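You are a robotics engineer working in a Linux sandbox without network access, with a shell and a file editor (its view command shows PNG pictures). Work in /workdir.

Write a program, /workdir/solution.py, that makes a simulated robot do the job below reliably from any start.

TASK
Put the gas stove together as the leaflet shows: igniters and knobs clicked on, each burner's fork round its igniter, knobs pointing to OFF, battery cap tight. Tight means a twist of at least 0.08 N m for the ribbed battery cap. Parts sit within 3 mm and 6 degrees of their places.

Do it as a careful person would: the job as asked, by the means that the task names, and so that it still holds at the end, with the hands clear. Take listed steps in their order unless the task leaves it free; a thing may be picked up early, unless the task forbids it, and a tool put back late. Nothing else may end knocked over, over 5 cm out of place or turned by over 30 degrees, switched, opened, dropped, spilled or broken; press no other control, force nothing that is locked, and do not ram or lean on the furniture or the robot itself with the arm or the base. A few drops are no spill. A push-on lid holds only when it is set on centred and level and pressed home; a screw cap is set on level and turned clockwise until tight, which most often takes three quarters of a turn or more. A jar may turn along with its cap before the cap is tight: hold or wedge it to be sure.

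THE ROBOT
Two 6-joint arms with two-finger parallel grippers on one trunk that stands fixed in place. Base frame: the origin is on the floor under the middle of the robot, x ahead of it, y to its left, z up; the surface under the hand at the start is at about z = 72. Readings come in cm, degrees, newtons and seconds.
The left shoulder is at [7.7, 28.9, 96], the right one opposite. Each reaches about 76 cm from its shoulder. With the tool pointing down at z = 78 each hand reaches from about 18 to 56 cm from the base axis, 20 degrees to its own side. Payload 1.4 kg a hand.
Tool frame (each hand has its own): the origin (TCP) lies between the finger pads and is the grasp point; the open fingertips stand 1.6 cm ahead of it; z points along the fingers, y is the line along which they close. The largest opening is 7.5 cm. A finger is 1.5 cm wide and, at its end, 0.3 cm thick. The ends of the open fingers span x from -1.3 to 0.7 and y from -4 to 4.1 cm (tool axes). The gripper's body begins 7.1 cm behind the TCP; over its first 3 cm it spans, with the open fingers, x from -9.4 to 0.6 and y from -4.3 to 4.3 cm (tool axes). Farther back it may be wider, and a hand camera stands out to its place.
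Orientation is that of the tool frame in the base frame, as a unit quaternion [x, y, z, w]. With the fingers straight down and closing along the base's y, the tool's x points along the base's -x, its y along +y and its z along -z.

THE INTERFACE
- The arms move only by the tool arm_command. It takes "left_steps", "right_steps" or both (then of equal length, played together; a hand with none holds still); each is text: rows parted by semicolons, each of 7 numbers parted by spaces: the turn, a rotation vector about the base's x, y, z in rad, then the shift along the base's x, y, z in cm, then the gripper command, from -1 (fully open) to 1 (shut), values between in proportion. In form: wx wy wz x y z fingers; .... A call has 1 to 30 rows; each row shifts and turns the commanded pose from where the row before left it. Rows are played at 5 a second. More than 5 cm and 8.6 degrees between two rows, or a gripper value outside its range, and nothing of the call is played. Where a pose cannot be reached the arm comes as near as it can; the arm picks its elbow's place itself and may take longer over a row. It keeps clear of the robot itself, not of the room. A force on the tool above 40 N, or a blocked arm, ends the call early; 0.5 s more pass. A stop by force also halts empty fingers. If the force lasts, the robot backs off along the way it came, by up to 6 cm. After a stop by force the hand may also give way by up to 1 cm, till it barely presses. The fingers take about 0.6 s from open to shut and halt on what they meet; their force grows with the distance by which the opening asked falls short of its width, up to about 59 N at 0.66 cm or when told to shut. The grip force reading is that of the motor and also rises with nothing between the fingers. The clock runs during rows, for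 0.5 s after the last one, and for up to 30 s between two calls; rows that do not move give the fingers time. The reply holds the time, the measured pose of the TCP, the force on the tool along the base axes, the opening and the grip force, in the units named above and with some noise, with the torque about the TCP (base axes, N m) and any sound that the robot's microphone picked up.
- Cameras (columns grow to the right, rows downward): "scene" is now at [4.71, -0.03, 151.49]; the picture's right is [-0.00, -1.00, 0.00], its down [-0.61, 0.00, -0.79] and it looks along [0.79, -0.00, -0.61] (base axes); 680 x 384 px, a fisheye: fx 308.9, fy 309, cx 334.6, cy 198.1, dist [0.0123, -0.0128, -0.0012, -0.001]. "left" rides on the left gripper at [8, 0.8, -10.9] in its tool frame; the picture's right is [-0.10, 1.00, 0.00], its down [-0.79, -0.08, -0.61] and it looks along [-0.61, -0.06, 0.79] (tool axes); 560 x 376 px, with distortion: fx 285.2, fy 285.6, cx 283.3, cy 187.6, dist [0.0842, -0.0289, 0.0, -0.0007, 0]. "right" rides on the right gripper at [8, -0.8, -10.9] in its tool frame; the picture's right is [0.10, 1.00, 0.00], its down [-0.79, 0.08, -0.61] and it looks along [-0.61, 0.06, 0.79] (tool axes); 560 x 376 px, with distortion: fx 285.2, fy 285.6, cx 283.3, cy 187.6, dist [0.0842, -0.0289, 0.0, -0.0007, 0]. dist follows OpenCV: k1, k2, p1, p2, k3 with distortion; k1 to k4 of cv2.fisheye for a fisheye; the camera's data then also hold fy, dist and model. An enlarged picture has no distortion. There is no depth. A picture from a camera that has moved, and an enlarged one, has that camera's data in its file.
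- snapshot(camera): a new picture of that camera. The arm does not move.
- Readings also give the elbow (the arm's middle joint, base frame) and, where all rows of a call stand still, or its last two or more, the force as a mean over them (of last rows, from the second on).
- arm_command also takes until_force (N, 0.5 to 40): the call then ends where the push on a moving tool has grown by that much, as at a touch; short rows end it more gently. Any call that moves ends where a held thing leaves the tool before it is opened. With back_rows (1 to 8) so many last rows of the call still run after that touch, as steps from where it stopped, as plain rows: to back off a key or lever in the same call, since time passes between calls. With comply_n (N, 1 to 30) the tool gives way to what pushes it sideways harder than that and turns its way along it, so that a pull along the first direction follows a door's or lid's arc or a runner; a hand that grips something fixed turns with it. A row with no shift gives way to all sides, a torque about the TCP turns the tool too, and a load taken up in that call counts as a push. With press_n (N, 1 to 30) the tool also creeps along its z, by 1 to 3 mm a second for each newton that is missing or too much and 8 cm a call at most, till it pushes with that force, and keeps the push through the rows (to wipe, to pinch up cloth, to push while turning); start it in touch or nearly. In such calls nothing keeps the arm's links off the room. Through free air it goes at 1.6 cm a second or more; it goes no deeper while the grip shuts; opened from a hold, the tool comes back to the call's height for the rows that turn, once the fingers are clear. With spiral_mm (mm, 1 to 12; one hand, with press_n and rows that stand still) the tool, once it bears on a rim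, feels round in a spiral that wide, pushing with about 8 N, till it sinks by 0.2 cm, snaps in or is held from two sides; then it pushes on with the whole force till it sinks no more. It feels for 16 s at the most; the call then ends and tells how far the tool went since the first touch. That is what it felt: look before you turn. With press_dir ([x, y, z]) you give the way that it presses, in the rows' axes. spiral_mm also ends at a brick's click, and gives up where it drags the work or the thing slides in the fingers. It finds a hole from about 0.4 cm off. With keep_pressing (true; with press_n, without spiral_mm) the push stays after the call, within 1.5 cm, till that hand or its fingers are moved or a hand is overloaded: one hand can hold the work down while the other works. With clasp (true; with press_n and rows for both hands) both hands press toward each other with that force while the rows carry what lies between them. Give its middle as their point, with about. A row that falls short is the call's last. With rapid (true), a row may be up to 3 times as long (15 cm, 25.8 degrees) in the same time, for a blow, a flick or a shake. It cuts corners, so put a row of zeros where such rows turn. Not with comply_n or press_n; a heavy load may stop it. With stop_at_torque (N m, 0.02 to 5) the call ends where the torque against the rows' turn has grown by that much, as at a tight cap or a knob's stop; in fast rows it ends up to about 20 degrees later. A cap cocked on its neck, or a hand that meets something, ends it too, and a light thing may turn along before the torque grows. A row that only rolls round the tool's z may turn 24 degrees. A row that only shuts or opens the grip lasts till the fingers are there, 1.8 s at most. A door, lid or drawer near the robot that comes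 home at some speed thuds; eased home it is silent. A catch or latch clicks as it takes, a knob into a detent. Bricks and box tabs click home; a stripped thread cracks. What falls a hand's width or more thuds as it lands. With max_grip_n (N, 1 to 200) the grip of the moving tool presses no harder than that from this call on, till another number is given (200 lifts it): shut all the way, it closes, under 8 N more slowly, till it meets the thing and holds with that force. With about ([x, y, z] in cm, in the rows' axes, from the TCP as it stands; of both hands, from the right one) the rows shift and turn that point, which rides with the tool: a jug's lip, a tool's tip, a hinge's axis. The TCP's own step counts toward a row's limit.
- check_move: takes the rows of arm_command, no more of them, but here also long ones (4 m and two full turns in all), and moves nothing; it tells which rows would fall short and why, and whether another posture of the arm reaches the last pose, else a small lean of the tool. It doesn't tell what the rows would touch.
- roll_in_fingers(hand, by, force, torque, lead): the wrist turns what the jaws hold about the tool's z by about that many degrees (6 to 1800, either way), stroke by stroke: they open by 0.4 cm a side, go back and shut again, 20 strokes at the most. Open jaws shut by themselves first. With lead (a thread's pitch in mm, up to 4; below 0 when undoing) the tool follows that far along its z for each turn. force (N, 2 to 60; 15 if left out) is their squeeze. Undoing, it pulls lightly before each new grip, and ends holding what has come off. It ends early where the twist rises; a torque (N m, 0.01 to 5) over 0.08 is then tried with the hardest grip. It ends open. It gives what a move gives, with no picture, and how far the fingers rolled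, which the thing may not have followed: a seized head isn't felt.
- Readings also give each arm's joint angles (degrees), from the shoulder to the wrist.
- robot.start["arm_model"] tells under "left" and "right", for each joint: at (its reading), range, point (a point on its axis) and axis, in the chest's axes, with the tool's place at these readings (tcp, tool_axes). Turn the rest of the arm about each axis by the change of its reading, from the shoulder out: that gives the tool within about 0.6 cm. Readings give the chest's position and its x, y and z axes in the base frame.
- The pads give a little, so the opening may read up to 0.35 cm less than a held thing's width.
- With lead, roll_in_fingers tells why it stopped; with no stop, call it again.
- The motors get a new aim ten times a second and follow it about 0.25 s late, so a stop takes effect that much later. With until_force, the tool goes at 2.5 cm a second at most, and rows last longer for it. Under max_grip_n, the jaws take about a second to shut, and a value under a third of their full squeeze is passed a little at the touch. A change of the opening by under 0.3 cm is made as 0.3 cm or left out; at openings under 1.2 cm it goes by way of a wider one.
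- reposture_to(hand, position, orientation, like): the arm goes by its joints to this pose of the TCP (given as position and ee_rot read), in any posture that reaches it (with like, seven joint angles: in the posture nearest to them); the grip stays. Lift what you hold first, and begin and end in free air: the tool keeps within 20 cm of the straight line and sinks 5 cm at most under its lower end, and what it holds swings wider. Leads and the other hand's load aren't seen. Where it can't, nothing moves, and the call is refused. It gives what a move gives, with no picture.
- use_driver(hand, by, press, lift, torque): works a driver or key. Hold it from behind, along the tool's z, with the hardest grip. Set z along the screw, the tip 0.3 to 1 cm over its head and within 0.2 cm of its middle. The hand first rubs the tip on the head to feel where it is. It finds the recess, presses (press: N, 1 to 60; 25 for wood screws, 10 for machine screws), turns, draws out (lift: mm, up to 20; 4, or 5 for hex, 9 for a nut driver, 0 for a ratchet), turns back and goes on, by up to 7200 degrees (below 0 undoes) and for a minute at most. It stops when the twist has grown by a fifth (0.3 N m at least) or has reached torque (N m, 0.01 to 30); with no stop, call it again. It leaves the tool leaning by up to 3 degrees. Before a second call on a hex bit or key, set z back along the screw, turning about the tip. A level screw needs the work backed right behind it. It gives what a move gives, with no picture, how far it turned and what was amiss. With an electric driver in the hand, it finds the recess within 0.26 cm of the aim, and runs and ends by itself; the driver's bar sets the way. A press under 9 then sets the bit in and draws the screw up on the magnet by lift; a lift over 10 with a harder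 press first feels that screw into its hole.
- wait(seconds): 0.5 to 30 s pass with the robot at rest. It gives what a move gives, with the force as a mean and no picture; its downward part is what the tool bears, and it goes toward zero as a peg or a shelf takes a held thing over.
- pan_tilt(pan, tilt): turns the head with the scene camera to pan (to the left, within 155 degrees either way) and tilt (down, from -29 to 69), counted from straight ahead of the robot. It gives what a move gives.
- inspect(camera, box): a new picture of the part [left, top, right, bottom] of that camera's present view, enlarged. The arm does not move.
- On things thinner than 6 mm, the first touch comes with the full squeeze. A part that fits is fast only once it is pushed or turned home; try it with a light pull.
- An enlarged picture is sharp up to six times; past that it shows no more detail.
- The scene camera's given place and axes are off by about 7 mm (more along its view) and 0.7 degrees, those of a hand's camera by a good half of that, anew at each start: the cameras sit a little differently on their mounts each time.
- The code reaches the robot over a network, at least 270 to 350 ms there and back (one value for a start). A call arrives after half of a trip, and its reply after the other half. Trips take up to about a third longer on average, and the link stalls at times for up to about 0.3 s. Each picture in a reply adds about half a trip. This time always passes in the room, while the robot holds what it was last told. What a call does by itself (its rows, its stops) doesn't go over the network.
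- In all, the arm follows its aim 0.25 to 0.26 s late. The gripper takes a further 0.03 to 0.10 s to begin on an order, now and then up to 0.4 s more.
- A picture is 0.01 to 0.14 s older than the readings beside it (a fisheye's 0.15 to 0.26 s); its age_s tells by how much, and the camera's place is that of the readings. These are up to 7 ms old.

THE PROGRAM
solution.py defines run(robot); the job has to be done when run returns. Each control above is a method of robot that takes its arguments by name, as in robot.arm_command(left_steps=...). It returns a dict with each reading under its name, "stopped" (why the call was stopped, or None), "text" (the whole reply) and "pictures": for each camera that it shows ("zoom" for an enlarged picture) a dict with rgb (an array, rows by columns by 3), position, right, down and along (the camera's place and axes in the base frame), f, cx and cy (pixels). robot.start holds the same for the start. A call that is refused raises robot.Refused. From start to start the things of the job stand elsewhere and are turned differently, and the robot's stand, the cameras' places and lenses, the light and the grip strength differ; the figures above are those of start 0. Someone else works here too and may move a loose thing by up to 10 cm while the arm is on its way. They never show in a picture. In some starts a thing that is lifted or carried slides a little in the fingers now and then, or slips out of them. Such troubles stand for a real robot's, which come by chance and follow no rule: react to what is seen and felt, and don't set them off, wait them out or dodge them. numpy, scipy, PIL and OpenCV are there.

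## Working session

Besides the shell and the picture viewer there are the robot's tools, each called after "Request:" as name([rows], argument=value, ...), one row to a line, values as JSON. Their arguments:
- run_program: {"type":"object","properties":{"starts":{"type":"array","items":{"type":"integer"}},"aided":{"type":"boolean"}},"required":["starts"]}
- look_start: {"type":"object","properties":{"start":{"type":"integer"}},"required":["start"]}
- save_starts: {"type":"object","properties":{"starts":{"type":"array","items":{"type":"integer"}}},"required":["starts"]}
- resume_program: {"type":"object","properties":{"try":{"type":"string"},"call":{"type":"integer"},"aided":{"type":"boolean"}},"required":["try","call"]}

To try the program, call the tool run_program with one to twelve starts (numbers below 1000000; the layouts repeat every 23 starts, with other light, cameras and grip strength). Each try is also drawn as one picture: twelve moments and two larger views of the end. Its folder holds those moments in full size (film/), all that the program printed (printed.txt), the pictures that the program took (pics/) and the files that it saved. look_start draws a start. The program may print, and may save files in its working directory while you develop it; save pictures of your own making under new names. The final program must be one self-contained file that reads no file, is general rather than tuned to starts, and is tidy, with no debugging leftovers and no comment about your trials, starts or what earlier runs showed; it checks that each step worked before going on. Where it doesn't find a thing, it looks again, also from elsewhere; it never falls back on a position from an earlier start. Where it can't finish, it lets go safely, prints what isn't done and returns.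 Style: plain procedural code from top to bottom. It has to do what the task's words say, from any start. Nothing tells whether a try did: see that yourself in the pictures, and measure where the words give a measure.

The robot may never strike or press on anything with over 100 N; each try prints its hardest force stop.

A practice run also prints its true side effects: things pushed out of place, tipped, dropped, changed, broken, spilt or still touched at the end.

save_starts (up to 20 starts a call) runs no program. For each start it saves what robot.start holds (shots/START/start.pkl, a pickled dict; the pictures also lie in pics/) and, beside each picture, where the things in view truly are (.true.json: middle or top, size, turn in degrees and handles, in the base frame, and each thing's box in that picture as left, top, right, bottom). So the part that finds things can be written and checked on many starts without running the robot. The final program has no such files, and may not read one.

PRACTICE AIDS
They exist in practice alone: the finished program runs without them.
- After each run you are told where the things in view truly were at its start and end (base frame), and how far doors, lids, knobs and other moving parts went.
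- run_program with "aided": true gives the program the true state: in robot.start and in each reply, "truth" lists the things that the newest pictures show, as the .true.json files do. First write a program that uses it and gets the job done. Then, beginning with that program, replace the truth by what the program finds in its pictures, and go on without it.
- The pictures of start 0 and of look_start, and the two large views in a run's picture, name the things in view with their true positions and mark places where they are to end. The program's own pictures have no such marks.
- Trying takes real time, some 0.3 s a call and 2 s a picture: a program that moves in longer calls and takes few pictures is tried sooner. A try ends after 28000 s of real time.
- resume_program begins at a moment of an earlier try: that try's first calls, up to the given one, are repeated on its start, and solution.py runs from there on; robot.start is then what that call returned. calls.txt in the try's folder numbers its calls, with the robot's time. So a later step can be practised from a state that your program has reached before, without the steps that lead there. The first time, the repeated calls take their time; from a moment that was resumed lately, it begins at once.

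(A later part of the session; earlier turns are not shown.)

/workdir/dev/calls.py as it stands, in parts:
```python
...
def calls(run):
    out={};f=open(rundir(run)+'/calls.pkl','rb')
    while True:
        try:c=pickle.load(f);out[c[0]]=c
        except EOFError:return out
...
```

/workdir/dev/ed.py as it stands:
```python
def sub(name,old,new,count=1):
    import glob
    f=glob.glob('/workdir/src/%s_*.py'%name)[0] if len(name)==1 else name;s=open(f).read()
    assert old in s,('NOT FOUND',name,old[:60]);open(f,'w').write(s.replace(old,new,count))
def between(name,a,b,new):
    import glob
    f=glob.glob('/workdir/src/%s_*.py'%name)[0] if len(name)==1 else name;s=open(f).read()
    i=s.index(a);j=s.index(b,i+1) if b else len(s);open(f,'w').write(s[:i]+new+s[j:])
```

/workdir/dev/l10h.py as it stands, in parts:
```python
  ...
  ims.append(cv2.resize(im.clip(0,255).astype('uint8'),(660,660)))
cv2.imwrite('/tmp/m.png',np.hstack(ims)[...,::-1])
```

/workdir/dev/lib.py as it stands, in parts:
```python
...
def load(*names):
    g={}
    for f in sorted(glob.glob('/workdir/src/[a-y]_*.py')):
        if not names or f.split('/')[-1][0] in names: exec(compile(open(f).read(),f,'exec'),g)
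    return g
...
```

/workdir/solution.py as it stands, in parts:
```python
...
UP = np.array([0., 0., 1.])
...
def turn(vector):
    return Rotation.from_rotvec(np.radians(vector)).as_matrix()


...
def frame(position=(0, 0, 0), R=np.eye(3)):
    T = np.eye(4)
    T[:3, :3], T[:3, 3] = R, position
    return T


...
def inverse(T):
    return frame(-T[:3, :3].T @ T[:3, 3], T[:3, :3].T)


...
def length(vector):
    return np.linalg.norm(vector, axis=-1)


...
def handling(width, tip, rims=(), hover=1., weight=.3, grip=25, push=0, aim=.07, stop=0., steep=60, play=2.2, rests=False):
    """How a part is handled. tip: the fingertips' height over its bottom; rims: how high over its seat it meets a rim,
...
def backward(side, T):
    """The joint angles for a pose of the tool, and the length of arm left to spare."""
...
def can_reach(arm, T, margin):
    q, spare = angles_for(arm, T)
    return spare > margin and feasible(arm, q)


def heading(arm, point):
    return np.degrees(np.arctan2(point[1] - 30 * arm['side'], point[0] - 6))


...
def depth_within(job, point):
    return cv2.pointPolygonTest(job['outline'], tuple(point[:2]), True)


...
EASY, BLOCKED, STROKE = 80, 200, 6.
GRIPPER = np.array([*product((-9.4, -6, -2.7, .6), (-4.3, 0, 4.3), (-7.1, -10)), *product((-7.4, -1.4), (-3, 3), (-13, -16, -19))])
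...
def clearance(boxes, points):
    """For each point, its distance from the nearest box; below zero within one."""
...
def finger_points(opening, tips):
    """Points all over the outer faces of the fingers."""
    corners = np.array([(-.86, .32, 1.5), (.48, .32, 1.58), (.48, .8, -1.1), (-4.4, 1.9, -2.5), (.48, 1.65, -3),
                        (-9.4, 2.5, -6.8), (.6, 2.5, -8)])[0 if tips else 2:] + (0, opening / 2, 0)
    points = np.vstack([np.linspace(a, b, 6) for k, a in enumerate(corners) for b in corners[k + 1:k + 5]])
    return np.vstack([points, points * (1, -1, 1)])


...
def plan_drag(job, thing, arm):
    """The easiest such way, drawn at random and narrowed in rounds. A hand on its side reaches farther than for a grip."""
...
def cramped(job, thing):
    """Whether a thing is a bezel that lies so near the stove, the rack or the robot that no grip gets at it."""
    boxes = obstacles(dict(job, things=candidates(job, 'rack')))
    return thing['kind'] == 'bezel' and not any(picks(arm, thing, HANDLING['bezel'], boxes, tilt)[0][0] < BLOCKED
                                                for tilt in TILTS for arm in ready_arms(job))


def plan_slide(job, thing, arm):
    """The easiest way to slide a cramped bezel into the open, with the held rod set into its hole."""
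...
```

```bash
cd /workdir; python dev/build.py --final; awk 'length>130{print FILENAME": "FNR": "length": "$0}' src/*.py | grep -v "# dev$"; grep -n "#" solution.py | grep -v "# ------"; grep -n -i "dev\b\|note(\|keep(\|trial\|start [0-9]\|layout\|open(\|pickle\|debug" solution.py; python -m pyflakes solution.py 2>&1 | head; cat src/c_parts.py | sed -n 60,167p
```

```text
unused {'run'}
built 2091 lines
src/f_arm.py: 116: 136:     shift -= turn(UP * heading(arm, arm['read'][:3, 3]))[:, 0] * np.clip(1 - backward(arm['side'], frame(shift) @ arm['read'])[1], 0, 2)
src/h_plan.py: 6: 131: GRIPPER = np.array([*product((-9.4, -6, -2.7, .6), (-4.3, 0, 4.3), (-7.1, -10)), *product((-7.4, -1.4), (-3, 3), (-13, -16, -19))])
src/h_plan.py: 194: 136:     track, hand = top - UP * shape['height'] + np.outer((.3, .65, 1), pull * STROKE), np.vstack([finger_points(opening, True), GRIPPER])
src/h_plan.py: 198: 133:     cost += 15 * max(2.5 - room, 0) + BLOCKED * (room < .3) + 8 * max(4.5 + shape['radius'] - clearance(boxes[:2], track[-1:])[0], 0)
src/h_plan.py: 214: 131:         tries = np.vstack([best, np.clip(np.repeat(best, 12, 0) + random.normal(size=(240, 4)) * scale * (high - low), low, high)])
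src/h_plan.py: 239: 135:         if room > .5 and depth_within(job, place + pull) > 1 and not cramped(job, dict(thing, pose=frame(.75 * pull) @ thing['pose'])):
src/h_plan.py: 241: 132:                 cost = length(pull) - 5 * min(room, 2) + np.mean([awkward(frame(share * pull) @ start) for share in (0, .3, .6, 1)])
src/h_plan.py: 243: 134:                     best = dict(cost=cost, thing=thing, arm=arm, pull=pull, grasp=inverse(thing['pose']) @ start, part=handling(0, 0))
src/i_handle.py: 220: 140:             ways = [(plan_slide(job, thing, arm), slide) if cramped(job, thing) else (plan_drag(job, thing, arm), drag) for thing in things]
src/i_handle.py: 248: 135:     if 'slot' not in held['thing'] and not (seen and slid < 10 and can_reach(arm, job['stove'] @ seat @ inverse(held['in_hand']), .5)):
190:# The stove's frame: x to its right, y to its back, the origin on the table under its middle.
291:# How far the battery cap turns on its thread.
293:# The leans at which the parts that can fall over come to rest.
295:# Convex pieces of a finger: x, z, and how far its inner and outer faces lie from the jaw's plane.
326:# How parts are gripped that are only brought nearer.
457:    # Blur and shading shift an outline slightly, so its size tells the distance only roughly.
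716:# Per joint: stiffness in N cm a radian, how far it trails a moving command, and how far it sags.
720:# How a wrist joint answers a short pulse: the size at which it starts to move, and its share of the rest.
871:    # An arm that rests far from its command counts as blocked, so under a heavy load the lead is taken off in time.
2081:            # Bezels and battery belong to one step of the leaflet; the battery goes first where it must free a bezel.
1408:    """Some places to stand a thing on: on the stove's panel, and on the table within the outline of the first layout."""
python3.13: No module named pyflakes
def cap_shape(r):
    return make_shape('black', r, 1.5, [(0, 0), (r - .9, 0), (r - .9, .5), (r, .5), (r, 1.25), (0, 1.5)],
                      rings=centred((r, 1.25, 0), (r, .5, 0)), walls=centred((r, .5, 1.25)))


def knob_shape():
    fin = [(-1.59, .92), (-1.59, 2.6), (1.59, 2.6), (1.59, .92)]
    pointer = path([(.17, -1.5, 2.61), (.17, -.14, 2.61), (-.17, -.14, 2.61), (-.17, -1.5, 2.61)], None)
    pointer += [((x, -1.62, 1.2), (x, -1.62, 2.45), None) for x in (.17, -.17)]
    return make_shape('black', 1.785, 2.6, box(0, 1.785, 0, .92), [(box(-1.59, 1.59, .5, 2.6), .45, 90, 0)],
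                      centred((1.785, 0, 0), (1.785, .92, 0)), centred((1.785, 0, .92)),
                      plate_edges(fin, .45, 90) + pointer, 360)


def support_shape():
    prong = [(8.24, 2.38), (8.24, 4.9), (2.22, 4.9), (2.22, 4.07), (7.21, 4.07), (7.21, 2.38)]
    yaws = (45, 135, 225, 315)
    plates = [(outline, half, yaw, 0) for yaw in yaws for outline, half in ((prong, .284), (box(7.52, 8.18, 0, 2), .33))]
    return make_shape('black', 8.27, 4.9, box(7.37, 8.274, 1.75, 2.38), plates,
                      centred(*[(r, z, 0) for r in (7.37, 8.274) for z in (1.75, 2.38)]),
                      [(x, y, .39, .3, 1.75) for x in (-FOOT, FOOT) for y in (-FOOT, FOOT)],
                      [line for yaw in yaws for line in plate_edges(prong, .284, yaw)], 90)


def fingers_shape(opening):
    outline = [(-4.32, .167, -2.54), (-.84, 0, 1.48), (.47, 0, 1.56), (.47, .29, 1.56), (.47, .77, -1.1), (.47, 1.59, -3.04)]
    return make_shape('light', 1, 0, lines=[line for side in (1, -1) for line in
                                            path([(x, side * (opening / 2 + y), z) for x, y, z in outline])])


RACK_CORNERS = [(-12.5, -2), (12.5, -2), (12.5, 2), (-12.5, 2), (-12.5, -2)]
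SHAPES = {
    'stove': stove_shape(),
    'rack': make_shape('brass', 11, 2, plates=[(box(-12.5, 12.5, 0, 2), 2, 0, 0)], period=180,
                       lines=path([(*c, 1.97) for c in RACK_CORNERS]) + path([(*c, 0) for c in RACK_CORNERS], 1)),
    'igniter': make_shape('light', .5, 4.8, [(0, 0), (.3, 0), (.3, 1.03), (.5, 1.03), (.5, 3.9), (.3, 4.3), (.1, 4.3),
                                             (.1, 4.8), (0, 4.8)],
                          rings=centred((.17, .03, 1), (.518, 1.03, 1), (.3, 4.345, 0), (.1, 4.83, -1)),
                          walls=centred((.3, .25, 1.03), (.518, 1.03, 3.9), (.1, 4.4, 4.8))),
    'mixer tube': make_shape('brass', .9, 4, box(.66, .9, 0, 4), walls=centred((.9, .1, 3.9)),
                             rings=centred((.88, 3.97, -1), (.66, 4, 0), (.9, .1, 1))),
    'battery': make_shape('brass', .7, 5, box(0, .7, 0, 4.85), walls=centred((.7, 0, 4.85)),
                          rings=centred((.7, 4.85, 0), (.7, 3.2, 0), (.7, 0, 1))),
    'drip ring': make_shape('light', 6.8, 1.8, [(4.58, 0), (5.9, 0), (5.9, 1.1), (6.8, 1.1), (6.8, 1.8), (6.48, 1.8), (4.58, .3)],
                            rings=centred((4.58, 0, -1), (4.58, .29, 0), (5.68, 1.15, -1), (6.79, 1.8, 0), (6.79, 1.09, 1))),
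    'large burner head': head_shape(2.893), 'small burner head': head_shape(2.293),
    'large flame ring': flame_ring_shape(2.846), 'small flame ring': flame_ring_shape(2.246),
    'large burner cap': cap_shape(2.925), 'small burner cap': cap_shape(2.325),
    'bezel': make_shape('light', 2.3, .8, [(1.51, 0), (2.28, 0), (2.28, .72), (2.2, .8), (1.59, .8), (1.51, .72)],
                        rings=centred((2.2, .8, 0), (2.28, .72, 1), (2.28, 0, 1), (1.59, .8, 0), (1.51, .72, -1), (1.51, 0, -1))),
    'knob': knob_shape(),
    'battery cap': make_shape('black', 1.5, 2.6, [(0, 0), (1.5, 0), (1.5, 2.14), (1.31, 2.6), (0, 2.6)],
                              rings=centred((1.5, 0, 0), (1.5, 2.14, 0), (1.31, 2.6, 0), (1.15, 0, None)),
                              walls=centred((1.5, 0, 2.14))),
    'pan support': support_shape(),
}
ON_TABLE = ['rack', 'battery cap', *2 * ['drip ring', 'bezel', 'knob', 'pan support'],
            *[size + part for size in ('large ', 'small ') for part in ('burner head', 'flame ring', 'burner cap')]]
IN_RACK = [('mixer tube', (-10, 0, .6)), ('igniter', (-5, 0, 1)), ('battery', (0, 0, .6)), ('igniter', (5, 0, 1)),
           ('mixer tube', (10, 0, .6))]
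# How far the battery cap turns on its thread.
THREAD = 1080
# The leans at which the parts that can fall over come to rest.
TOPPLING = {'igniter': (90,), 'mixer tube': (0, 90), 'battery': (0, 90), 'battery cap': (0, 90, 180)}
# Convex pieces of a finger: x, z, and how far its inner and outer faces lie from the jaw's plane.
FINGER_PIECES = [[(-.86, 1.5, 0, .32), (.48, 1.58, 0, .32), (.48, -1.1, 0, .8), (-4.4, -2.5, .1, 1.9), (.48, -3, 0, 1.65)],
                 [(-4.4, -2.5, .1, 1.9), (.48, -3, 0, 1.65), (-9.9, -4, 0, 2.9), (-9.9, -8, 0, 2.9), (.6, -8, 0, 2.6)],
                 [(x, z, -4, .6) for x in (-9.4, .6) for z in (-6.3, -9)]]


def handling(width, tip, rims=(), hover=1., weight=.3, grip=25, push=0, aim=.07, stop=0., steep=60, play=2.2, rests=False):
    """How a part is handled. tip: the fingertips' height over its bottom; rims: how high over its seat it meets a rim,
    and how low it must then get; hover: how high it must be to clear what it goes over; push: the force for a click;
    aim: the miss allowed; stop: how high over its seat it is let go; steep: the tool's greatest tilt;
    play: how much wider the fingers open; rests: whether the fingertips come to rest on something before they shut."""
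    return dict(width=width, tip=tip, rims=rims, hover=hover, weight=weight, grip=grip, push=push, aim=aim, stop=stop,
                steep=steep, play=play, rests=rests or not tip)


HANDLING = {
    'igniter': handling(1., 1.9, [(.97, .55)], 3., .05, 45, 16, .05),
    'mixer tube': handling(1.8, 2.3, [(1.95, 1.5)], 3.8, .15),
    'drip ring': handling(.8, .5, [(1.1, .9)], 4.8, 1.8, 200, aim=.1, stop=.6, steep=0, play=1.1),
    'large burner head': handling(5.79, 0, [(2.05, 1.6)], 3.9, .8),
    'small burner head': handling(4.59, 0, [(2.05, 1.6)], 3.9, .5),
    'large flame ring': handling(5.69, 0, [(.5, .25)], 2.4, .7),
    'small flame ring': handling(4.49, 0, [(.5, .25)], 2.4, .5),
    'large burner cap': handling(5.85, 0, [(.5, .75)], 2.4, .7, stop=.3),
    'small burner cap': handling(4.65, 0, [(.5, .75)], 2.4, .5, stop=.3),
    'bezel': handling(4.56, 0, [(.71, .35)], 2.9, .1),
    'battery': handling(1.4, 3.4, [(3.75, 3.3)], 5.6, .25, 45, stop=.7),
    'knob': handling(1., 1.13, [(.8, .46)], 2.7, .15, 45, 16, steep=30, play=1.4, rests=True),
    'battery cap': handling(3., 1., [(2., 1.6), (.65, .95)], 3.8, .1, 15, stop=.65, steep=35),
    'pan support': handling(.57, 3.8, [(.45, .23)], 3., 4.4, 200, aim=.1),
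}
# How parts are gripped that are only brought nearer.
FETCHING = {kind: part for kind, part in HANDLING.items() if not part['tip'] or kind == 'pan support'}
FETCHING.update({'knob': handling(3.57, 0, weight=.15, play=1.6), 'battery cap': handling(3., 1., weight=.1)})


def seat_of(kind, side):
    """Where a part belongs in the stove's frame, on its left (side -1) or right (side 1)."""
    x = side * BURNER_X
    places = {'igniter': (x, IGNITER_Y.get(side), 3.8), 'tube': (x, BURNER_Y, 3.2), 'drip ring': (x, BURNER_Y, 5.1),
              'head': (x, BURNER_Y, 5.16), 'flame ring': (x, BURNER_Y, 7.46), 'burner cap': (x, BURNER_Y, 8.26),
              'bezel': (x, PANEL_Y, TOP), 'knob': (x, PANEL_Y, 7.1), 'battery': (0, PANEL_Y, 3.19),
              'battery cap': (0, PANEL_Y, TOP), 'support': (x, BURNER_Y, TOP)}
    return next(frame(place) for name, place in places.items() if kind.endswith(name))
```

```bash
cd /workdir/dev; python - <<'EOF'
from ed import *
sub('f','''    shift -= turn(UP * heading(arm, arm['read'][:3, 3]))[:, 0] * np.clip(1 - backward(arm['side'], frame(shift) @ arm['read'])[1], 0, 2)
''','''    spare = backward(arm['side'], frame(shift) @ arm['read'])[1]
    shift -= turn(UP * heading(arm, arm['read'][:3, 3]))[:, 0] * np.clip(1 - spare, 0, 2)
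''')
sub('h','''GRIPPER = np.array([*product((-9.4, -6, -2.7, .6), (-4.3, 0, 4.3), (-7.1, -10)), *product((-7.4, -1.4), (-3, 3), (-13, -16, -19))])''',
'''GRIPPER = np.array([*product((-9.4, -6, -2.7, .6), (-4.3, 0, 4.3), (-7.1, -10)),
                    *product((-7.4, -1.4), (-3, 3), (-13, -16, -19))])''')
sub('h','''    track, hand = top - UP * shape['height'] + np.outer((.3, .65, 1), pull * STROKE), np.vstack([finger_points(opening, True), GRIPPER])
''','''    track = top - UP * shape['height'] + np.outer((.3, .65, 1), pull * STROKE)
    hand = np.vstack([finger_points(opening, True), GRIPPER])
''')
sub('h','''    cost += 15 * max(2.5 - room, 0) + BLOCKED * (room < .3) + 8 * max(4.5 + shape['radius'] - clearance(boxes[:2], track[-1:])[0], 0)
''','''    cost += 15 * max(2.5 - room, 0) + BLOCKED * (room < .3)
    cost += 8 * max(4.5 + shape['radius'] - clearance(boxes[:2], track[-1:])[0], 0)
''')
sub('h','''        tries = np.vstack([best, np.clip(np.repeat(best, 12, 0) + random.normal(size=(240, 4)) * scale * (high - low), low, high)])
''','''        varied = np.repeat(best, 12, 0) + random.normal(size=(240, 4)) * scale * (high - low)
        tries = np.vstack([best, np.clip(varied, low, high)])
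''')
sub('h','''        if room > .5 and depth_within(job, place + pull) > 1 and not cramped(job, dict(thing, pose=frame(.75 * pull) @ thing['pose'])):
            for start in starts:
                cost = length(pull) - 5 * min(room, 2) + np.mean([awkward(frame(share * pull) @ start) for share in (0, .3, .6, 1)])
                if cost < best['cost']:
                    best = dict(cost=cost, thing=thing, arm=arm, pull=pull, grasp=inverse(thing['pose']) @ start, part=handling(0, 0))
''','''        moved = dict(thing, pose=frame(.75 * pull) @ thing['pose'])
        if room > .5 and depth_within(job, place + pull) > 1 and not cramped(job, moved):
            for start in starts:
                strain = np.mean([awkward(frame(share * pull) @ start) for share in (0, .3, .6, 1)])
                cost = length(pull) - 5 * min(room, 2) + strain
                if cost < best['cost']:
                    best = dict(cost=cost, thing=thing, arm=arm, pull=pull, grasp=inverse(thing['pose']) @ start,
                                part=handling(0, 0))
''')
sub('i','''            ways = [(plan_slide(job, thing, arm), slide) if cramped(job, thing) else (plan_drag(job, thing, arm), drag) for thing in things]
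''','''            ways = [(plan_slide(job, thing, arm), slide) if cramped(job, thing) else (plan_drag(job, thing, arm), drag)
                    for thing in things]
''')
sub('i','''    if 'slot' not in held['thing'] and not (seen and slid < 10 and can_reach(arm, job['stove'] @ seat @ inverse(held['in_hand']), .5)):
''','''    usable = seen and slid < 10 and can_reach(arm, job['stove'] @ seat @ inverse(held['in_hand']), .5)
    if 'slot' not in held['thing'] and not usable:
''')
sub('h','''on the table within the outline of the first layout."""''','''on the table where things stood at first."""''')
EOF
timeout 100 python l10i.py | grep "slide\|pick"; cd ..; cp -r src dev/src_045; python dev/build.py --final; cp solution.py dev/final_045.py
```

```text
pick 10 False left tilt 5 yaw -114 q [-46.  17. 140.  27.  87.  17.] gap 3.6
slide 14.653232311036135 5.989555597305298
pick 35 False left tilt 16 yaw -99 q [-53.  25. 132.  36.  82.  23.] gap 3.1
slide 23.61052385960119 5.656042814254761
unused {'run'}
built 2101 lines
```

Request:
run_program(starts=[171,118,120,122])

```text
start 171: the program ran to its end; ended at 1338 s after 724 calls; force stops 0; side effects: none; picture: runs/045_start171/film.png
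truly, at the start (base frame, cm): cream gas stove middle [41.3, 38.2, 75.9], turned -94.0 degrees; large burner head middle [43.9, 70.5, 73.4], turned -92.0 degrees; large flame ring middle [33.5, 66.8, 72.6], turned -88.0 degrees; black pan support middle [46.4, 86.4, 74.4], turned -100.0 degrees; brass mixer tube middle [21.3, 31.5, 74.6], turned -88.0 degrees; drip ring middle [25.3, -8.4, 72.9], turned -99.0 degrees; small burner head middle [43.9, 9.8, 73.4], turned -80.0 degrees; small flame ring middle [29.5, 10.1, 72.6], turned -104.0 degrees; small burner cap middle [21.8, 13.6, 72.7], turned -108.0 degrees; black pan support middle [46.2, -3.8, 74.4], turned -96.0 degrees; chrome knob bezel middle [20.3, 24.0, 72.4], turned -83.0 degrees; green igniter battery middle [21.0, 41.5, 75.1], turned -88.0 degrees; black stove knob middle [56.6, 65.0, 73.3], turned -99.0 degrees; black stove knob middle [60.8, 8.9, 73.3], turned -60.0 degrees; ribbed battery cap middle [61.9, 3.0, 73.3], turned -69.0 degrees; stove parts holder middle [21.0, 41.5, 73.0], turned -88.0 degrees
truly, at the end (base frame, cm): cream gas stove middle [41.3, 38.2, 75.9], turned -94.0 degrees; drip ring middle [45.5, 49.0, 78.0], turned 166.0 degrees; large burner head middle [44.8, 49.1, 78.6], turned -94.0 degrees; large flame ring middle [45.4, 49.0, 80.2], turned -115.0 degrees; large burner cap middle [45.4, 49.0, 81.0], turned -100.0 degrees; black pan support middle [45.6, 49.1, 80.6], turned -95.0 degrees; chrome knob bezel middle [33.8, 49.9, 78.6], turned -137.0 degrees; drip ring middle [43.9, 29.0, 78.0], turned 164.0 degrees; small burner head middle [43.4, 29.1, 78.6], turned -95.0 degrees; small flame ring middle [44.0, 29.1, 80.2], turned -71.0 degrees; small burner cap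 middle [44.0, 29.1, 81.0], turned -154.0 degrees; black pan support middle [44.0, 29.1, 80.6], turned -4.0 degrees; chrome knob bezel middle [32.3, 30.0, 78.6], turned -54.0 degrees; white igniter middle [41.9, 49.3, 78.2], turned -137.0 degrees; black stove knob middle [33.8, 49.9, 80.4], turned -94.0 degrees; white igniter middle [40.9, 29.3, 78.2], turned -112.0 degrees
Setback: stopped in row 5 (right hand): the held thing left the tool; the commanded pose is now the measured one
Setback: the drip ring has slid in the fingers
Setback: the battery cap has slid in the fingers
Setback: stopped in row 6 (left hand): the arm was blocked; the commanded pose is now the measured one

start 118: the program ran to its end; ended at 1361 s after 691 calls; force stops 1, the hardest at 40 N; side effects: none; picture: runs/045_start118/film.png
truly, at the start (base frame, cm): cream gas stove middle [57.3, 2.6, 75.9], turned -92.0 degrees; brass mixer tube middle [39.4, 14.0, 74.6], turned -98.0 degrees; drip ring middle [41.2, 48.8, 72.9], turned -94.0 degrees; large burner head middle [58.6, 31.5, 73.4], turned -78.0 degrees; large flame ring middle [48.9, 31.5, 72.6], turned -107.0 degrees; large burner cap middle [39.5, 36.2, 72.7], turned -93.0 degrees; black pan support middle [61.6, 52.4, 74.4], turned -75.0 degrees; chrome knob bezel middle [38.3, 22.9, 72.4], turned -62.0 degrees; brass mixer tube middle [36.6, -5.8, 74.6], turned -98.0 degrees; drip ring middle [41.9, -38.8, 72.9], turned -74.0 degrees; small burner head middle [60.2, -28.1, 73.4], turned -90.0 degrees; small flame ring middle [47.7, -24.4, 72.6], turned -86.0 degrees; small burner cap middle [35.4, -22.1, 72.7], turned -87.0 degrees; black pan support middle [61.3, -42.4, 74.4], turned -98.0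 degrees; chrome knob bezel middle [35.1, -14.7, 72.4], turned -85.0 degrees; green igniter battery middle [38.0, 4.1, 75.1], turned -98.0 degrees
truly, at the end (base frame, cm): cream gas stove middle [57.3, 2.6, 75.9], turned -92.0 degrees; drip ring middle [61.1, 13.5, 78.0], turned -114.0 degrees; large burner head middle [60.3, 13.6, 78.6], turned -91.0 degrees; large flame ring middle [60.9, 13.6, 80.2], turned -115.0 degrees; large burner cap middle [60.8, 13.5, 81.0], turned -120.0 degrees; black pan support middle [61.1, 13.6, 80.6], turned 178.0 degrees; chrome knob bezel middle [49.3, 14.0, 78.6], turned -65.0 degrees; drip ring middle [60.4, -6.3, 78.0], turned -36.0 degrees; small burner head middle [59.6, -6.4, 78.6], turned -94.0 degrees; small flame ring middle [60.2, -6.4, 80.2], turned -71.0 degrees; small burner cap middle [60.2, -6.4, 81.0], turned -62.0 degrees; black pan support middle [60.4, -6.4, 80.6], turned -2.0 degrees; chrome knob bezel middle [48.6, -6.0, 78.6], turned -79.0 degrees; white igniter middle [57.4, 13.7, 78.2], turned -87.0 degrees; black stove knob middle [49.3, 14.0, 80.4], turned -92.0 degrees; white igniter middle [57.3, -6.3, 78.2], turned -118.0 degrees
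Setback: stopped in row 1 (left hand): the force on the tool passed its limit at 40 N (the readings are from after the stop); the commanded pose is now the measured one

start 120: the program ran to its end; ended at 2150 s after 1388 calls; force stops 0; side effects: gs bezel small on the floor; picture: runs/045_start120/film.png
truly, at the start (base frame, cm): cream gas stove middle [61.5, 2.7, 75.9], turned -90.0 degrees; brass mixer tube middle [44.6, 9.4, 74.6], turned -92.0 degrees; drip ring middle [41.5, 51.6, 72.9], turned -100.0 degrees; large burner head middle [60.4, 30.1, 73.4], turned -110.0 degrees; large flame ring middle [49.5, 32.8, 72.6], turned -58.0 degrees; large burner cap middle [38.4, 35.4, 72.7], turned -104.0 degrees; black pan support middle [65.0, 50.9, 74.4], turned -81.0 degrees; chrome knob bezel middle [35.4, 20.5, 72.4], turned -112.0 degrees; brass mixer tube middle [43.9, -10.6, 74.6], turned -92.0 degrees; drip ring middle [41.5, -37.9, 72.9], turned -78.0 degrees; small burner head middle [60.2, -23.8, 73.4], turned -88.0 degrees; small flame ring middle [48.2, -24.0, 72.6], turned -83.0 degrees; small burner cap middle [36.5, -23.7, 72.7], turned -98.0 degrees; black pan support middle [61.7, -37.1, 74.4], turned -95.0 degrees; chrome knob bezel middle [35.0, -8.5, 72.4], turned -96.0 degrees; green igniter battery middle [44.2, -0.6, 75.1], turned -92.0 degrees
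truly, at the end (base frame, cm): cream gas stove middle [61.5, 2.7, 75.9], turned -90.0 degrees; drip ring middle [64.9, 13.9, 78.0], turned -121.0 degrees; large burner head middle [64.1, 13.9, 78.6], turned -90.0 degrees; large flame ring middle [64.7, 13.9, 80.2], turned -76.0 degrees; large burner cap middle [64.6, 13.9, 81.0], turned -128.0 degrees; black pan support middle [65.0, 50.9, 74.4], turned -81.0 degrees; chrome knob bezel middle [53.0, 13.8, 78.6], turned -107.0 degrees; drip ring middle [65.1, -6.0, 78.0], turned -57.0 degrees; small burner head middle [64.2, -6.2, 78.6], turned -90.0 degrees; small flame ring middle [64.9, -6.2, 80.2], turned -69.0 degrees; small burner cap middle [64.8, -6.2, 81.0], turned -137.0 degrees; black pan support middle [61.7, -37.1, 74.4], turned -95.0 degrees; chrome knob bezel middle [31.0, -8.6, 0.4], turned 150.0 degrees; green igniter battery middle [44.1, -0.8, 75.1], turned -92.0 degrees; white igniter middle [61.1, 13.9, 78.2], turned -75.0 degrees; black stove knob middle [74.9, 28.9, 73.3], turned -132.0 degrees
Setback: the drip ring is not in the fingers
Setback: stopped in row 1 (left hand): the held thing left the tool; the commanded pose is now the measured one
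Setback: the bezel does not go into its place
Setback: the bezel has slid in the fingers
Setback: the bezel does not go into its place
Setback: the bezel does not go into its place
Setback: the bezel does not go into its place
Setback: the bezel has slid in the fingers
Setback: the bezel does not go into its place
Setback: the bezel does not go into its place
Setback: the bezel has slid in the fingers
Setback: the bezel does not go into its place
Setback: the bezel does not go into its place
Setback: the bezel does not go into its place
Setback: the bezel has slid in the fingers
Setback: the bezel does not go into its place
Setback: the bezel does not go into its place
Setback: the bezel does not go into its place
Setback: the bezel has slid in the fingers
Not done: the bezel on the left
Not done: the bezel on the right
Not done: the battery in the middle
Not done: the knob on the left
Not done: the knob on the right
Not done: the battery cap in the middle
Not done: the pan support on the left
Not done: the pan support on the right

start 122: the program ran to its end; ended at 1509 s after 751 calls; force stops 1, the hardest at 40 N; side effects: none; picture: runs/045_start122/film.png
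truly, at the start (base frame, cm): cream gas stove middle [58.7, 2.0, 75.9], turned -92.0 degrees; brass mixer tube middle [38.0, 15.3, 74.6], turned -97.0 degrees; drip ring middle [44.4, 49.8, 72.9], turned -129.0 degrees; large burner head middle [60.5, 33.4, 73.4], turned -98.0 degrees; large flame ring middle [50.4, 35.5, 72.6], turned -91.0 degrees; large burner cap middle [38.8, 34.7, 72.7], turned -106.0 degrees; black pan support middle [68.7, 49.5, 74.4], turned -96.0 degrees; chrome knob bezel middle [35.7, 27.1, 72.4], turned -93.0 degrees; brass mixer tube middle [35.5, -4.5, 74.6], turned -97.0 degrees; drip ring middle [38.6, -34.8, 72.9], turned -90.0 degrees; small burner head middle [61.0, -24.7, 73.4], turned -89.0 degrees; small flame ring middle [50.8, -24.7, 72.6], turned -70.0 degrees; small burner cap middle [36.2, -22.0, 72.7], turned -71.0 degrees; black pan support middle [61.5, -40.0, 74.4], turned -82.0 degrees; chrome knob bezel middle [37.0, -12.8, 72.4], turned -77.0 degrees; green igniter battery middle [36.8, 5.4, 75.1], turned -97.0 degrees
truly, at the end (base frame, cm): cream gas stove middle [58.7, 2.0, 75.9], turned -92.0 degrees; drip ring middle [62.4, 13.0, 78.0], turned -160.0 degrees; large burner head middle [61.7, 13.1, 78.6], turned -92.0 degrees; large flame ring middle [62.4, 13.0, 80.2], turned -105.0 degrees; large burner cap middle [62.3, 13.0, 81.0], turned -122.0 degrees; black pan support middle [62.5, 13.0, 80.6], turned 178.0 degrees; chrome knob bezel middle [50.7, 13.4, 78.6], turned -107.0 degrees; drip ring middle [62.0, -7.0, 78.0], turned -148.0 degrees; small burner head middle [61.1, -6.9, 78.6], turned -91.0 degrees; small flame ring middle [61.7, -7.0, 80.2], turned -54.0 degrees; small burner cap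 middle [61.7, -7.0, 81.0], turned -64.0 degrees; black pan support middle [61.9, -6.9, 80.6], turned -2.0 degrees; chrome knob bezel middle [50.1, -6.6, 78.6], turned -77.0 degrees; white igniter middle [58.8, 13.2, 78.2], turned -83.0 degrees; black stove knob middle [50.7, 13.4, 80.4], turned -92.0 degrees; white igniter middle [58.8, -6.8, 78.2], turned -119.0 degrees
Setback: stopped in row 5 (right hand): the held thing left the tool; the commanded pose is now the measured one
Setback: stopped in row 4 (right hand): the force on the tool passed its limit at 40 N (the readings are from after the stop); the commanded pose is now the measured one
```

```bash
cd /workdir; cat runs/045_start120/printed.txt | cut -c1-150 | head -8; ls runs/045_start120 runs/045_start120/pics | head -30; ls runs/045_start120/pics | wc -l; awk '$4!="arm_command"{printf "%s:%s ", $1, substr($4,1,4)}' runs/045_start120/calls.txt | fold -w 220 | sed -n 1,16p; python - <<'EOF'
import pickle
C=pickle.load(open('runs/045_start120/calls.pkl','rb'));print(len(C),[type(c) for c in C]);print(str(C[0])[:300]);print(str(C[1][500] if hasattr(C[1],'__len__') else C[1])[:1500])
EOF
```

```text
Setback: the drip ring is not in the fingers
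Setback: stopped in row 1 (left hand): the held thing left the tool; the commanded pose is now the measured one
Setback: the bezel does not go into its place
Setback: the bezel has slid in the fingers
Setback: the bezel does not go into its place
Setback: the bezel does not go into its place
Setback: the bezel does not go into its place
Setback: the bezel has slid in the fingers
runs/045_start120:
calls.txt
film
film.png
pics
printed.txt
solution.py

runs/045_start120/pics:
000_left.json
000_left.png
000_right.json
000_right.png
000_scene.json
000_scene.png
010_scene.json
010_scene.png
012_scene.json
012_scene.png
013_zoom.json
013_zoom.png
014_zoom.json
014_zoom.png
015_zoom.json
015_zoom.png
018_left.json
018_left.png
020_left.json
020_left.png
023_left.json
792
2:repo 5:repo 7:pan_ 8:snap 9:pan_ 10:snap 11:insp 12:insp 13:insp 15:snap 17:snap 19:snap 21:snap 23:snap 25:snap 28:snap 30:snap 32:snap 34:snap 36:snap 38:snap 41:insp 43:insp 50:insp 51:snap 57:snap 63:snap 64:insp 6
7:insp 69:insp 77:insp 78:snap 88:snap 94:snap 95:insp 98:insp 100:insp 108:insp 109:snap 115:snap 120:snap 121:insp 124:insp 126:insp 132:insp 133:snap 137:snap 142:snap 143:insp 146:snap 148:snap 154:snap 155:snap 162:
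snap 166:snap 167:snap 169:snap 171:snap 179:repo 181:repo 183:snap 187:snap 189:snap 196:snap 197:snap 200:snap 204:snap 205:snap 209:insp 211:insp 217:insp 218:snap 224:snap 227:insp 232:snap 237:snap 238:insp 241:insp
 243:insp 255:insp 257:insp 264:insp 265:snap 268:snap 273:snap 274:insp 277:insp 279:insp 285:insp 286:snap 292:snap 296:snap 297:insp 300:insp 302:insp 308:insp 309:snap 316:snap 320:snap 321:insp 324:insp 326:insp 333
:insp 334:snap 340:snap 344:snap 345:insp 349:insp 351:insp 358:insp 359:snap 363:snap 367:snap 368:insp 371:insp 373:insp 380:insp 381:snap 386:snap 390:snap 391:insp 393:snap 394:insp 400:repo 402:repo 404:insp 406:ins
p 413:insp 414:snap 417:snap 420:insp 423:snap 425:insp 428:snap 430:insp 433:snap 435:insp 438:snap 440:insp 443:snap 445:insp 451:snap 453:insp 456:snap 458:insp 460:repo 462:insp 463:snap 466:snap 468:insp 477:snap 47
9:insp 484:snap 486:insp 494:snap 496:insp 506:snap 508:insp 516:repo 518:repo 520:insp 522:insp 529:insp 530:snap 537:snap 540:insp 543:snap 545:insp 552:snap 554:insp 559:snap 561:insp 564:snap 566:insp 569:snap 571:in
sp 574:snap 576:insp 583:snap 585:insp 587:repo 589:insp 590:snap 594:snap 596:insp 599:snap 601:insp 604:snap 606:insp 609:snap 611:insp 615:snap 617:insp 621:snap 623:insp 626:snap 628:insp 631:snap 633:insp 635:repo 6
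37:insp 638:snap 642:snap 644:insp 647:snap 649:insp 653:snap 655:insp 658:snap 660:insp 665:snap 667:insp 670:snap 672:insp 675:snap 677:insp 680:snap 682:insp 684:repo 686:insp 687:snap 691:snap 693:insp 701:snap 703:i
nsp 706:snap 708:insp 714:snap 716:insp 728:snap 730:insp 743:snap 745:insp 753:repo 755:repo 757:insp 759:insp 766:insp 767:snap 772:snap 775:insp 781:snap 783:insp 787:snap 789:insp 794:snap 796:insp 802:snap 804:insp 
809:snap 811:insp 814:snap 816:insp 819:snap 821:insp 823:repo 825:insp 826:snap 831:snap 833:insp 836:snap 838:insp 843:snap 845:insp 853:snap 855:insp 860:snap 862:insp 866:snap 868:insp 872:snap 874:insp 877:snap 879:
insp 881:repo 883:insp 884:snap 887:snap 889:insp 893:snap 895:insp 900:snap 902:insp 907:snap 909:insp 916:snap 918:insp 922:snap 924:insp 932:repo 934:repo 936:insp 938:insp 945:insp 946:snap 951:snap 954:insp 959:snap
 961:insp 966:snap 968:insp 973:snap 975:insp 981:snap 983:insp 986:snap 988:insp 992:snap 994:insp 999:snap 1001:insp 1003:repo 1005:insp 1006:snap 1010:snap 1012:insp 1016:snap 1018:insp 1021:snap 1023:insp 1029:snap 1
031:insp 1037:snap 1039:insp 1042:snap 1044:insp 1050:snap 1052:insp 1057:snap 1059:insp 1061:repo 1063:insp 1064:snap 1067:snap 1069:insp 1072:snap 1074:insp 1079:snap 1081:insp 1086:snap 1088:insp 1105:snap 1107:insp 1
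115:snap 1117:insp 1129:repo 1131:insp 1132:snap 1139:snap 1141:insp 1149:repo 1151:repo 1153:insp 1155:insp 1163:insp 1164:snap 1167:snap 1170:insp 1176:snap 1178:insp 1184:snap 1186:insp 1189:snap 1191:insp 1197:snap 1
199:insp 1202:snap 1204:insp 1209:snap 1211:insp 1215:snap 1217:insp 1219:repo 1221:insp 1222:snap 1226:snap 1228:insp 1233:snap 1235:insp 1240:snap 1242:insp 1245:snap 1247:insp 1255:snap 1257:insp 1260:snap 1262:insp 1Traceback (most recent call last):
  File "<stdin>", line 2, in <module>
FileNotFoundError: [Errno 2] No such file or directory: 'runs/045_start120/calls.pkl'
```

View /workdir/runs/045_start120/film.png

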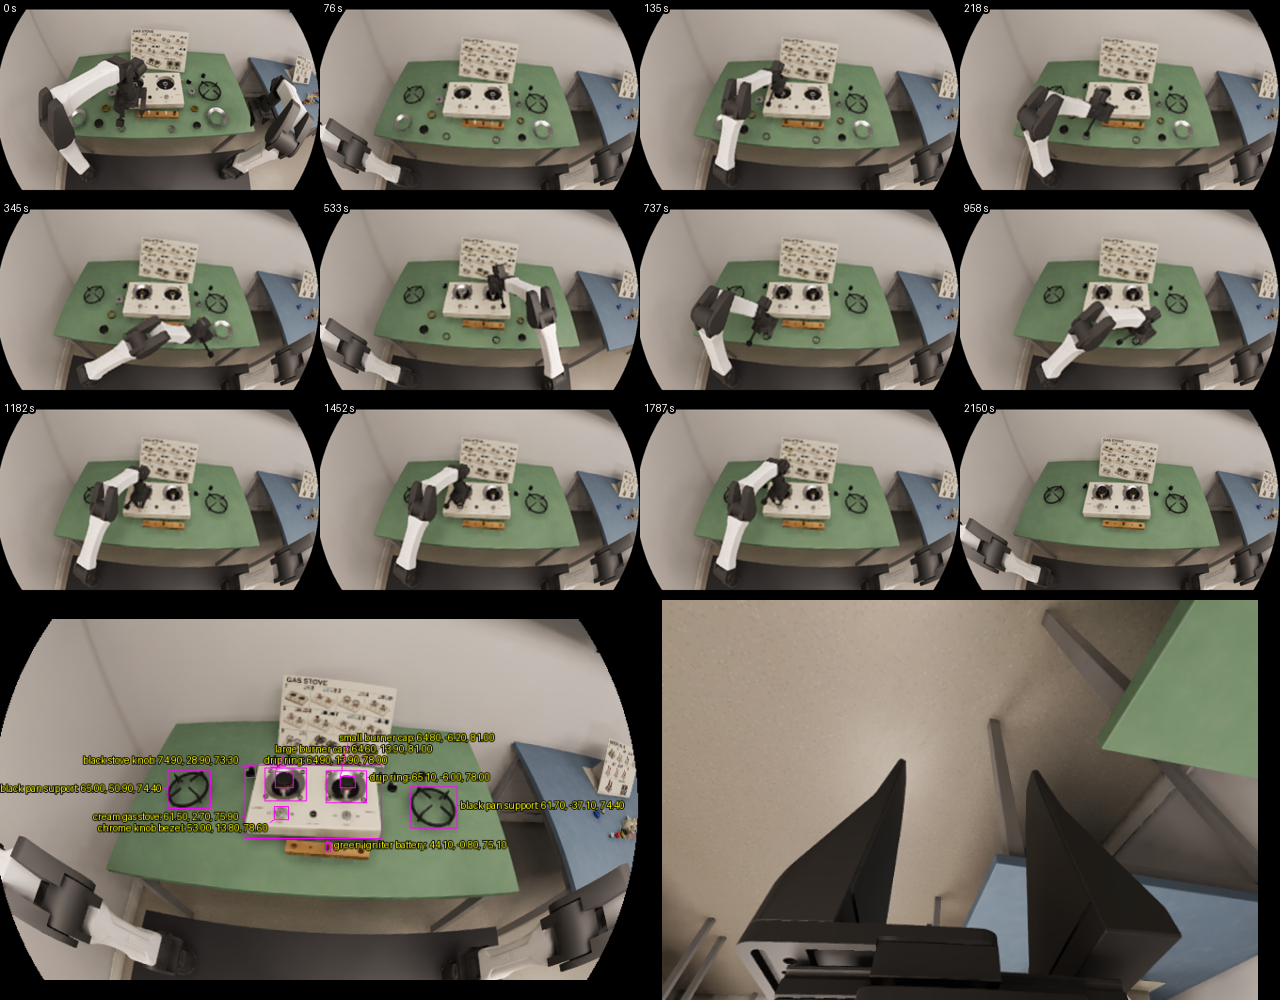

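```bash
cd /workdir/runs/045_start120; sed -n '380,418p' calls.txt | tr '\n' ';'; echo; python - <<'EOF'
import glob,cv2,numpy as np,json
fs=sorted(glob.glob('pics/*.png'),key=lambda f:int(f.split('/')[1].split('_')[0]))
n=lambda f:int(f.split('/')[1].split('_')[0])
sel=[f for f in fs if 371<=n(f)<=430][:20]
ims=[]
for f in sel:
    im=cv2.imread(f);im=cv2.resize(im,(400,int(400*im.shape[0]/im.shape[1])));c=np.zeros((400,400,3),np.uint8);c[:im.shape[0]]=im[:400];cv2.putText(c,f[5:],(4,16),0,.55,(0,255,255),2);ims.append(c)
while len(ims)%5: ims.append(ims[0]*0)
cv2.imwrite('/tmp/m.png',np.vstack([np.hstack(ims[i:i+5]) for i in range(0,len(ims),5)]))
EOF
```

```text
380 754.8 s inspect;381 755.5 s snapshot;382 757.6 s arm_command;383 759.0 s arm_command;384 760.4 s arm_command;385 762.5 s arm_command;386 762.8 s snapshot;387 764.3 s arm_command;388 765.7 s arm_command;389 767.5 s arm_command;390 767.8 s snapshot;391 768.6 s inspect;392 770.6 s arm_command;393 770.9 s snapshot;394 771.7 s inspect;395 774.5 s arm_command;396 776.1 s arm_command;397 777.7 s arm_command;398 780.8 s arm_command;399 783.0 s arm_command;400 784.0 s reposture_to;401 786.0 s arm_command;402 787.0 s reposture_to;403 791.4 s arm_command;404 791.7 s inspect;405 793.7 s arm_command;406 794.0 s inspect;407 796.0 s arm_command;408 797.6 s arm_command;409 800.0 s arm_command;410 801.2 s arm_command;411 803.2 s arm_command;412 807.6 s arm_command;413 807.9 s inspect;414 808.6 s snapshot;415 810.7 s arm_command;416 812.3 s arm_command;417 812.6 s snapshot;418 814.7 s arm_command;
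```

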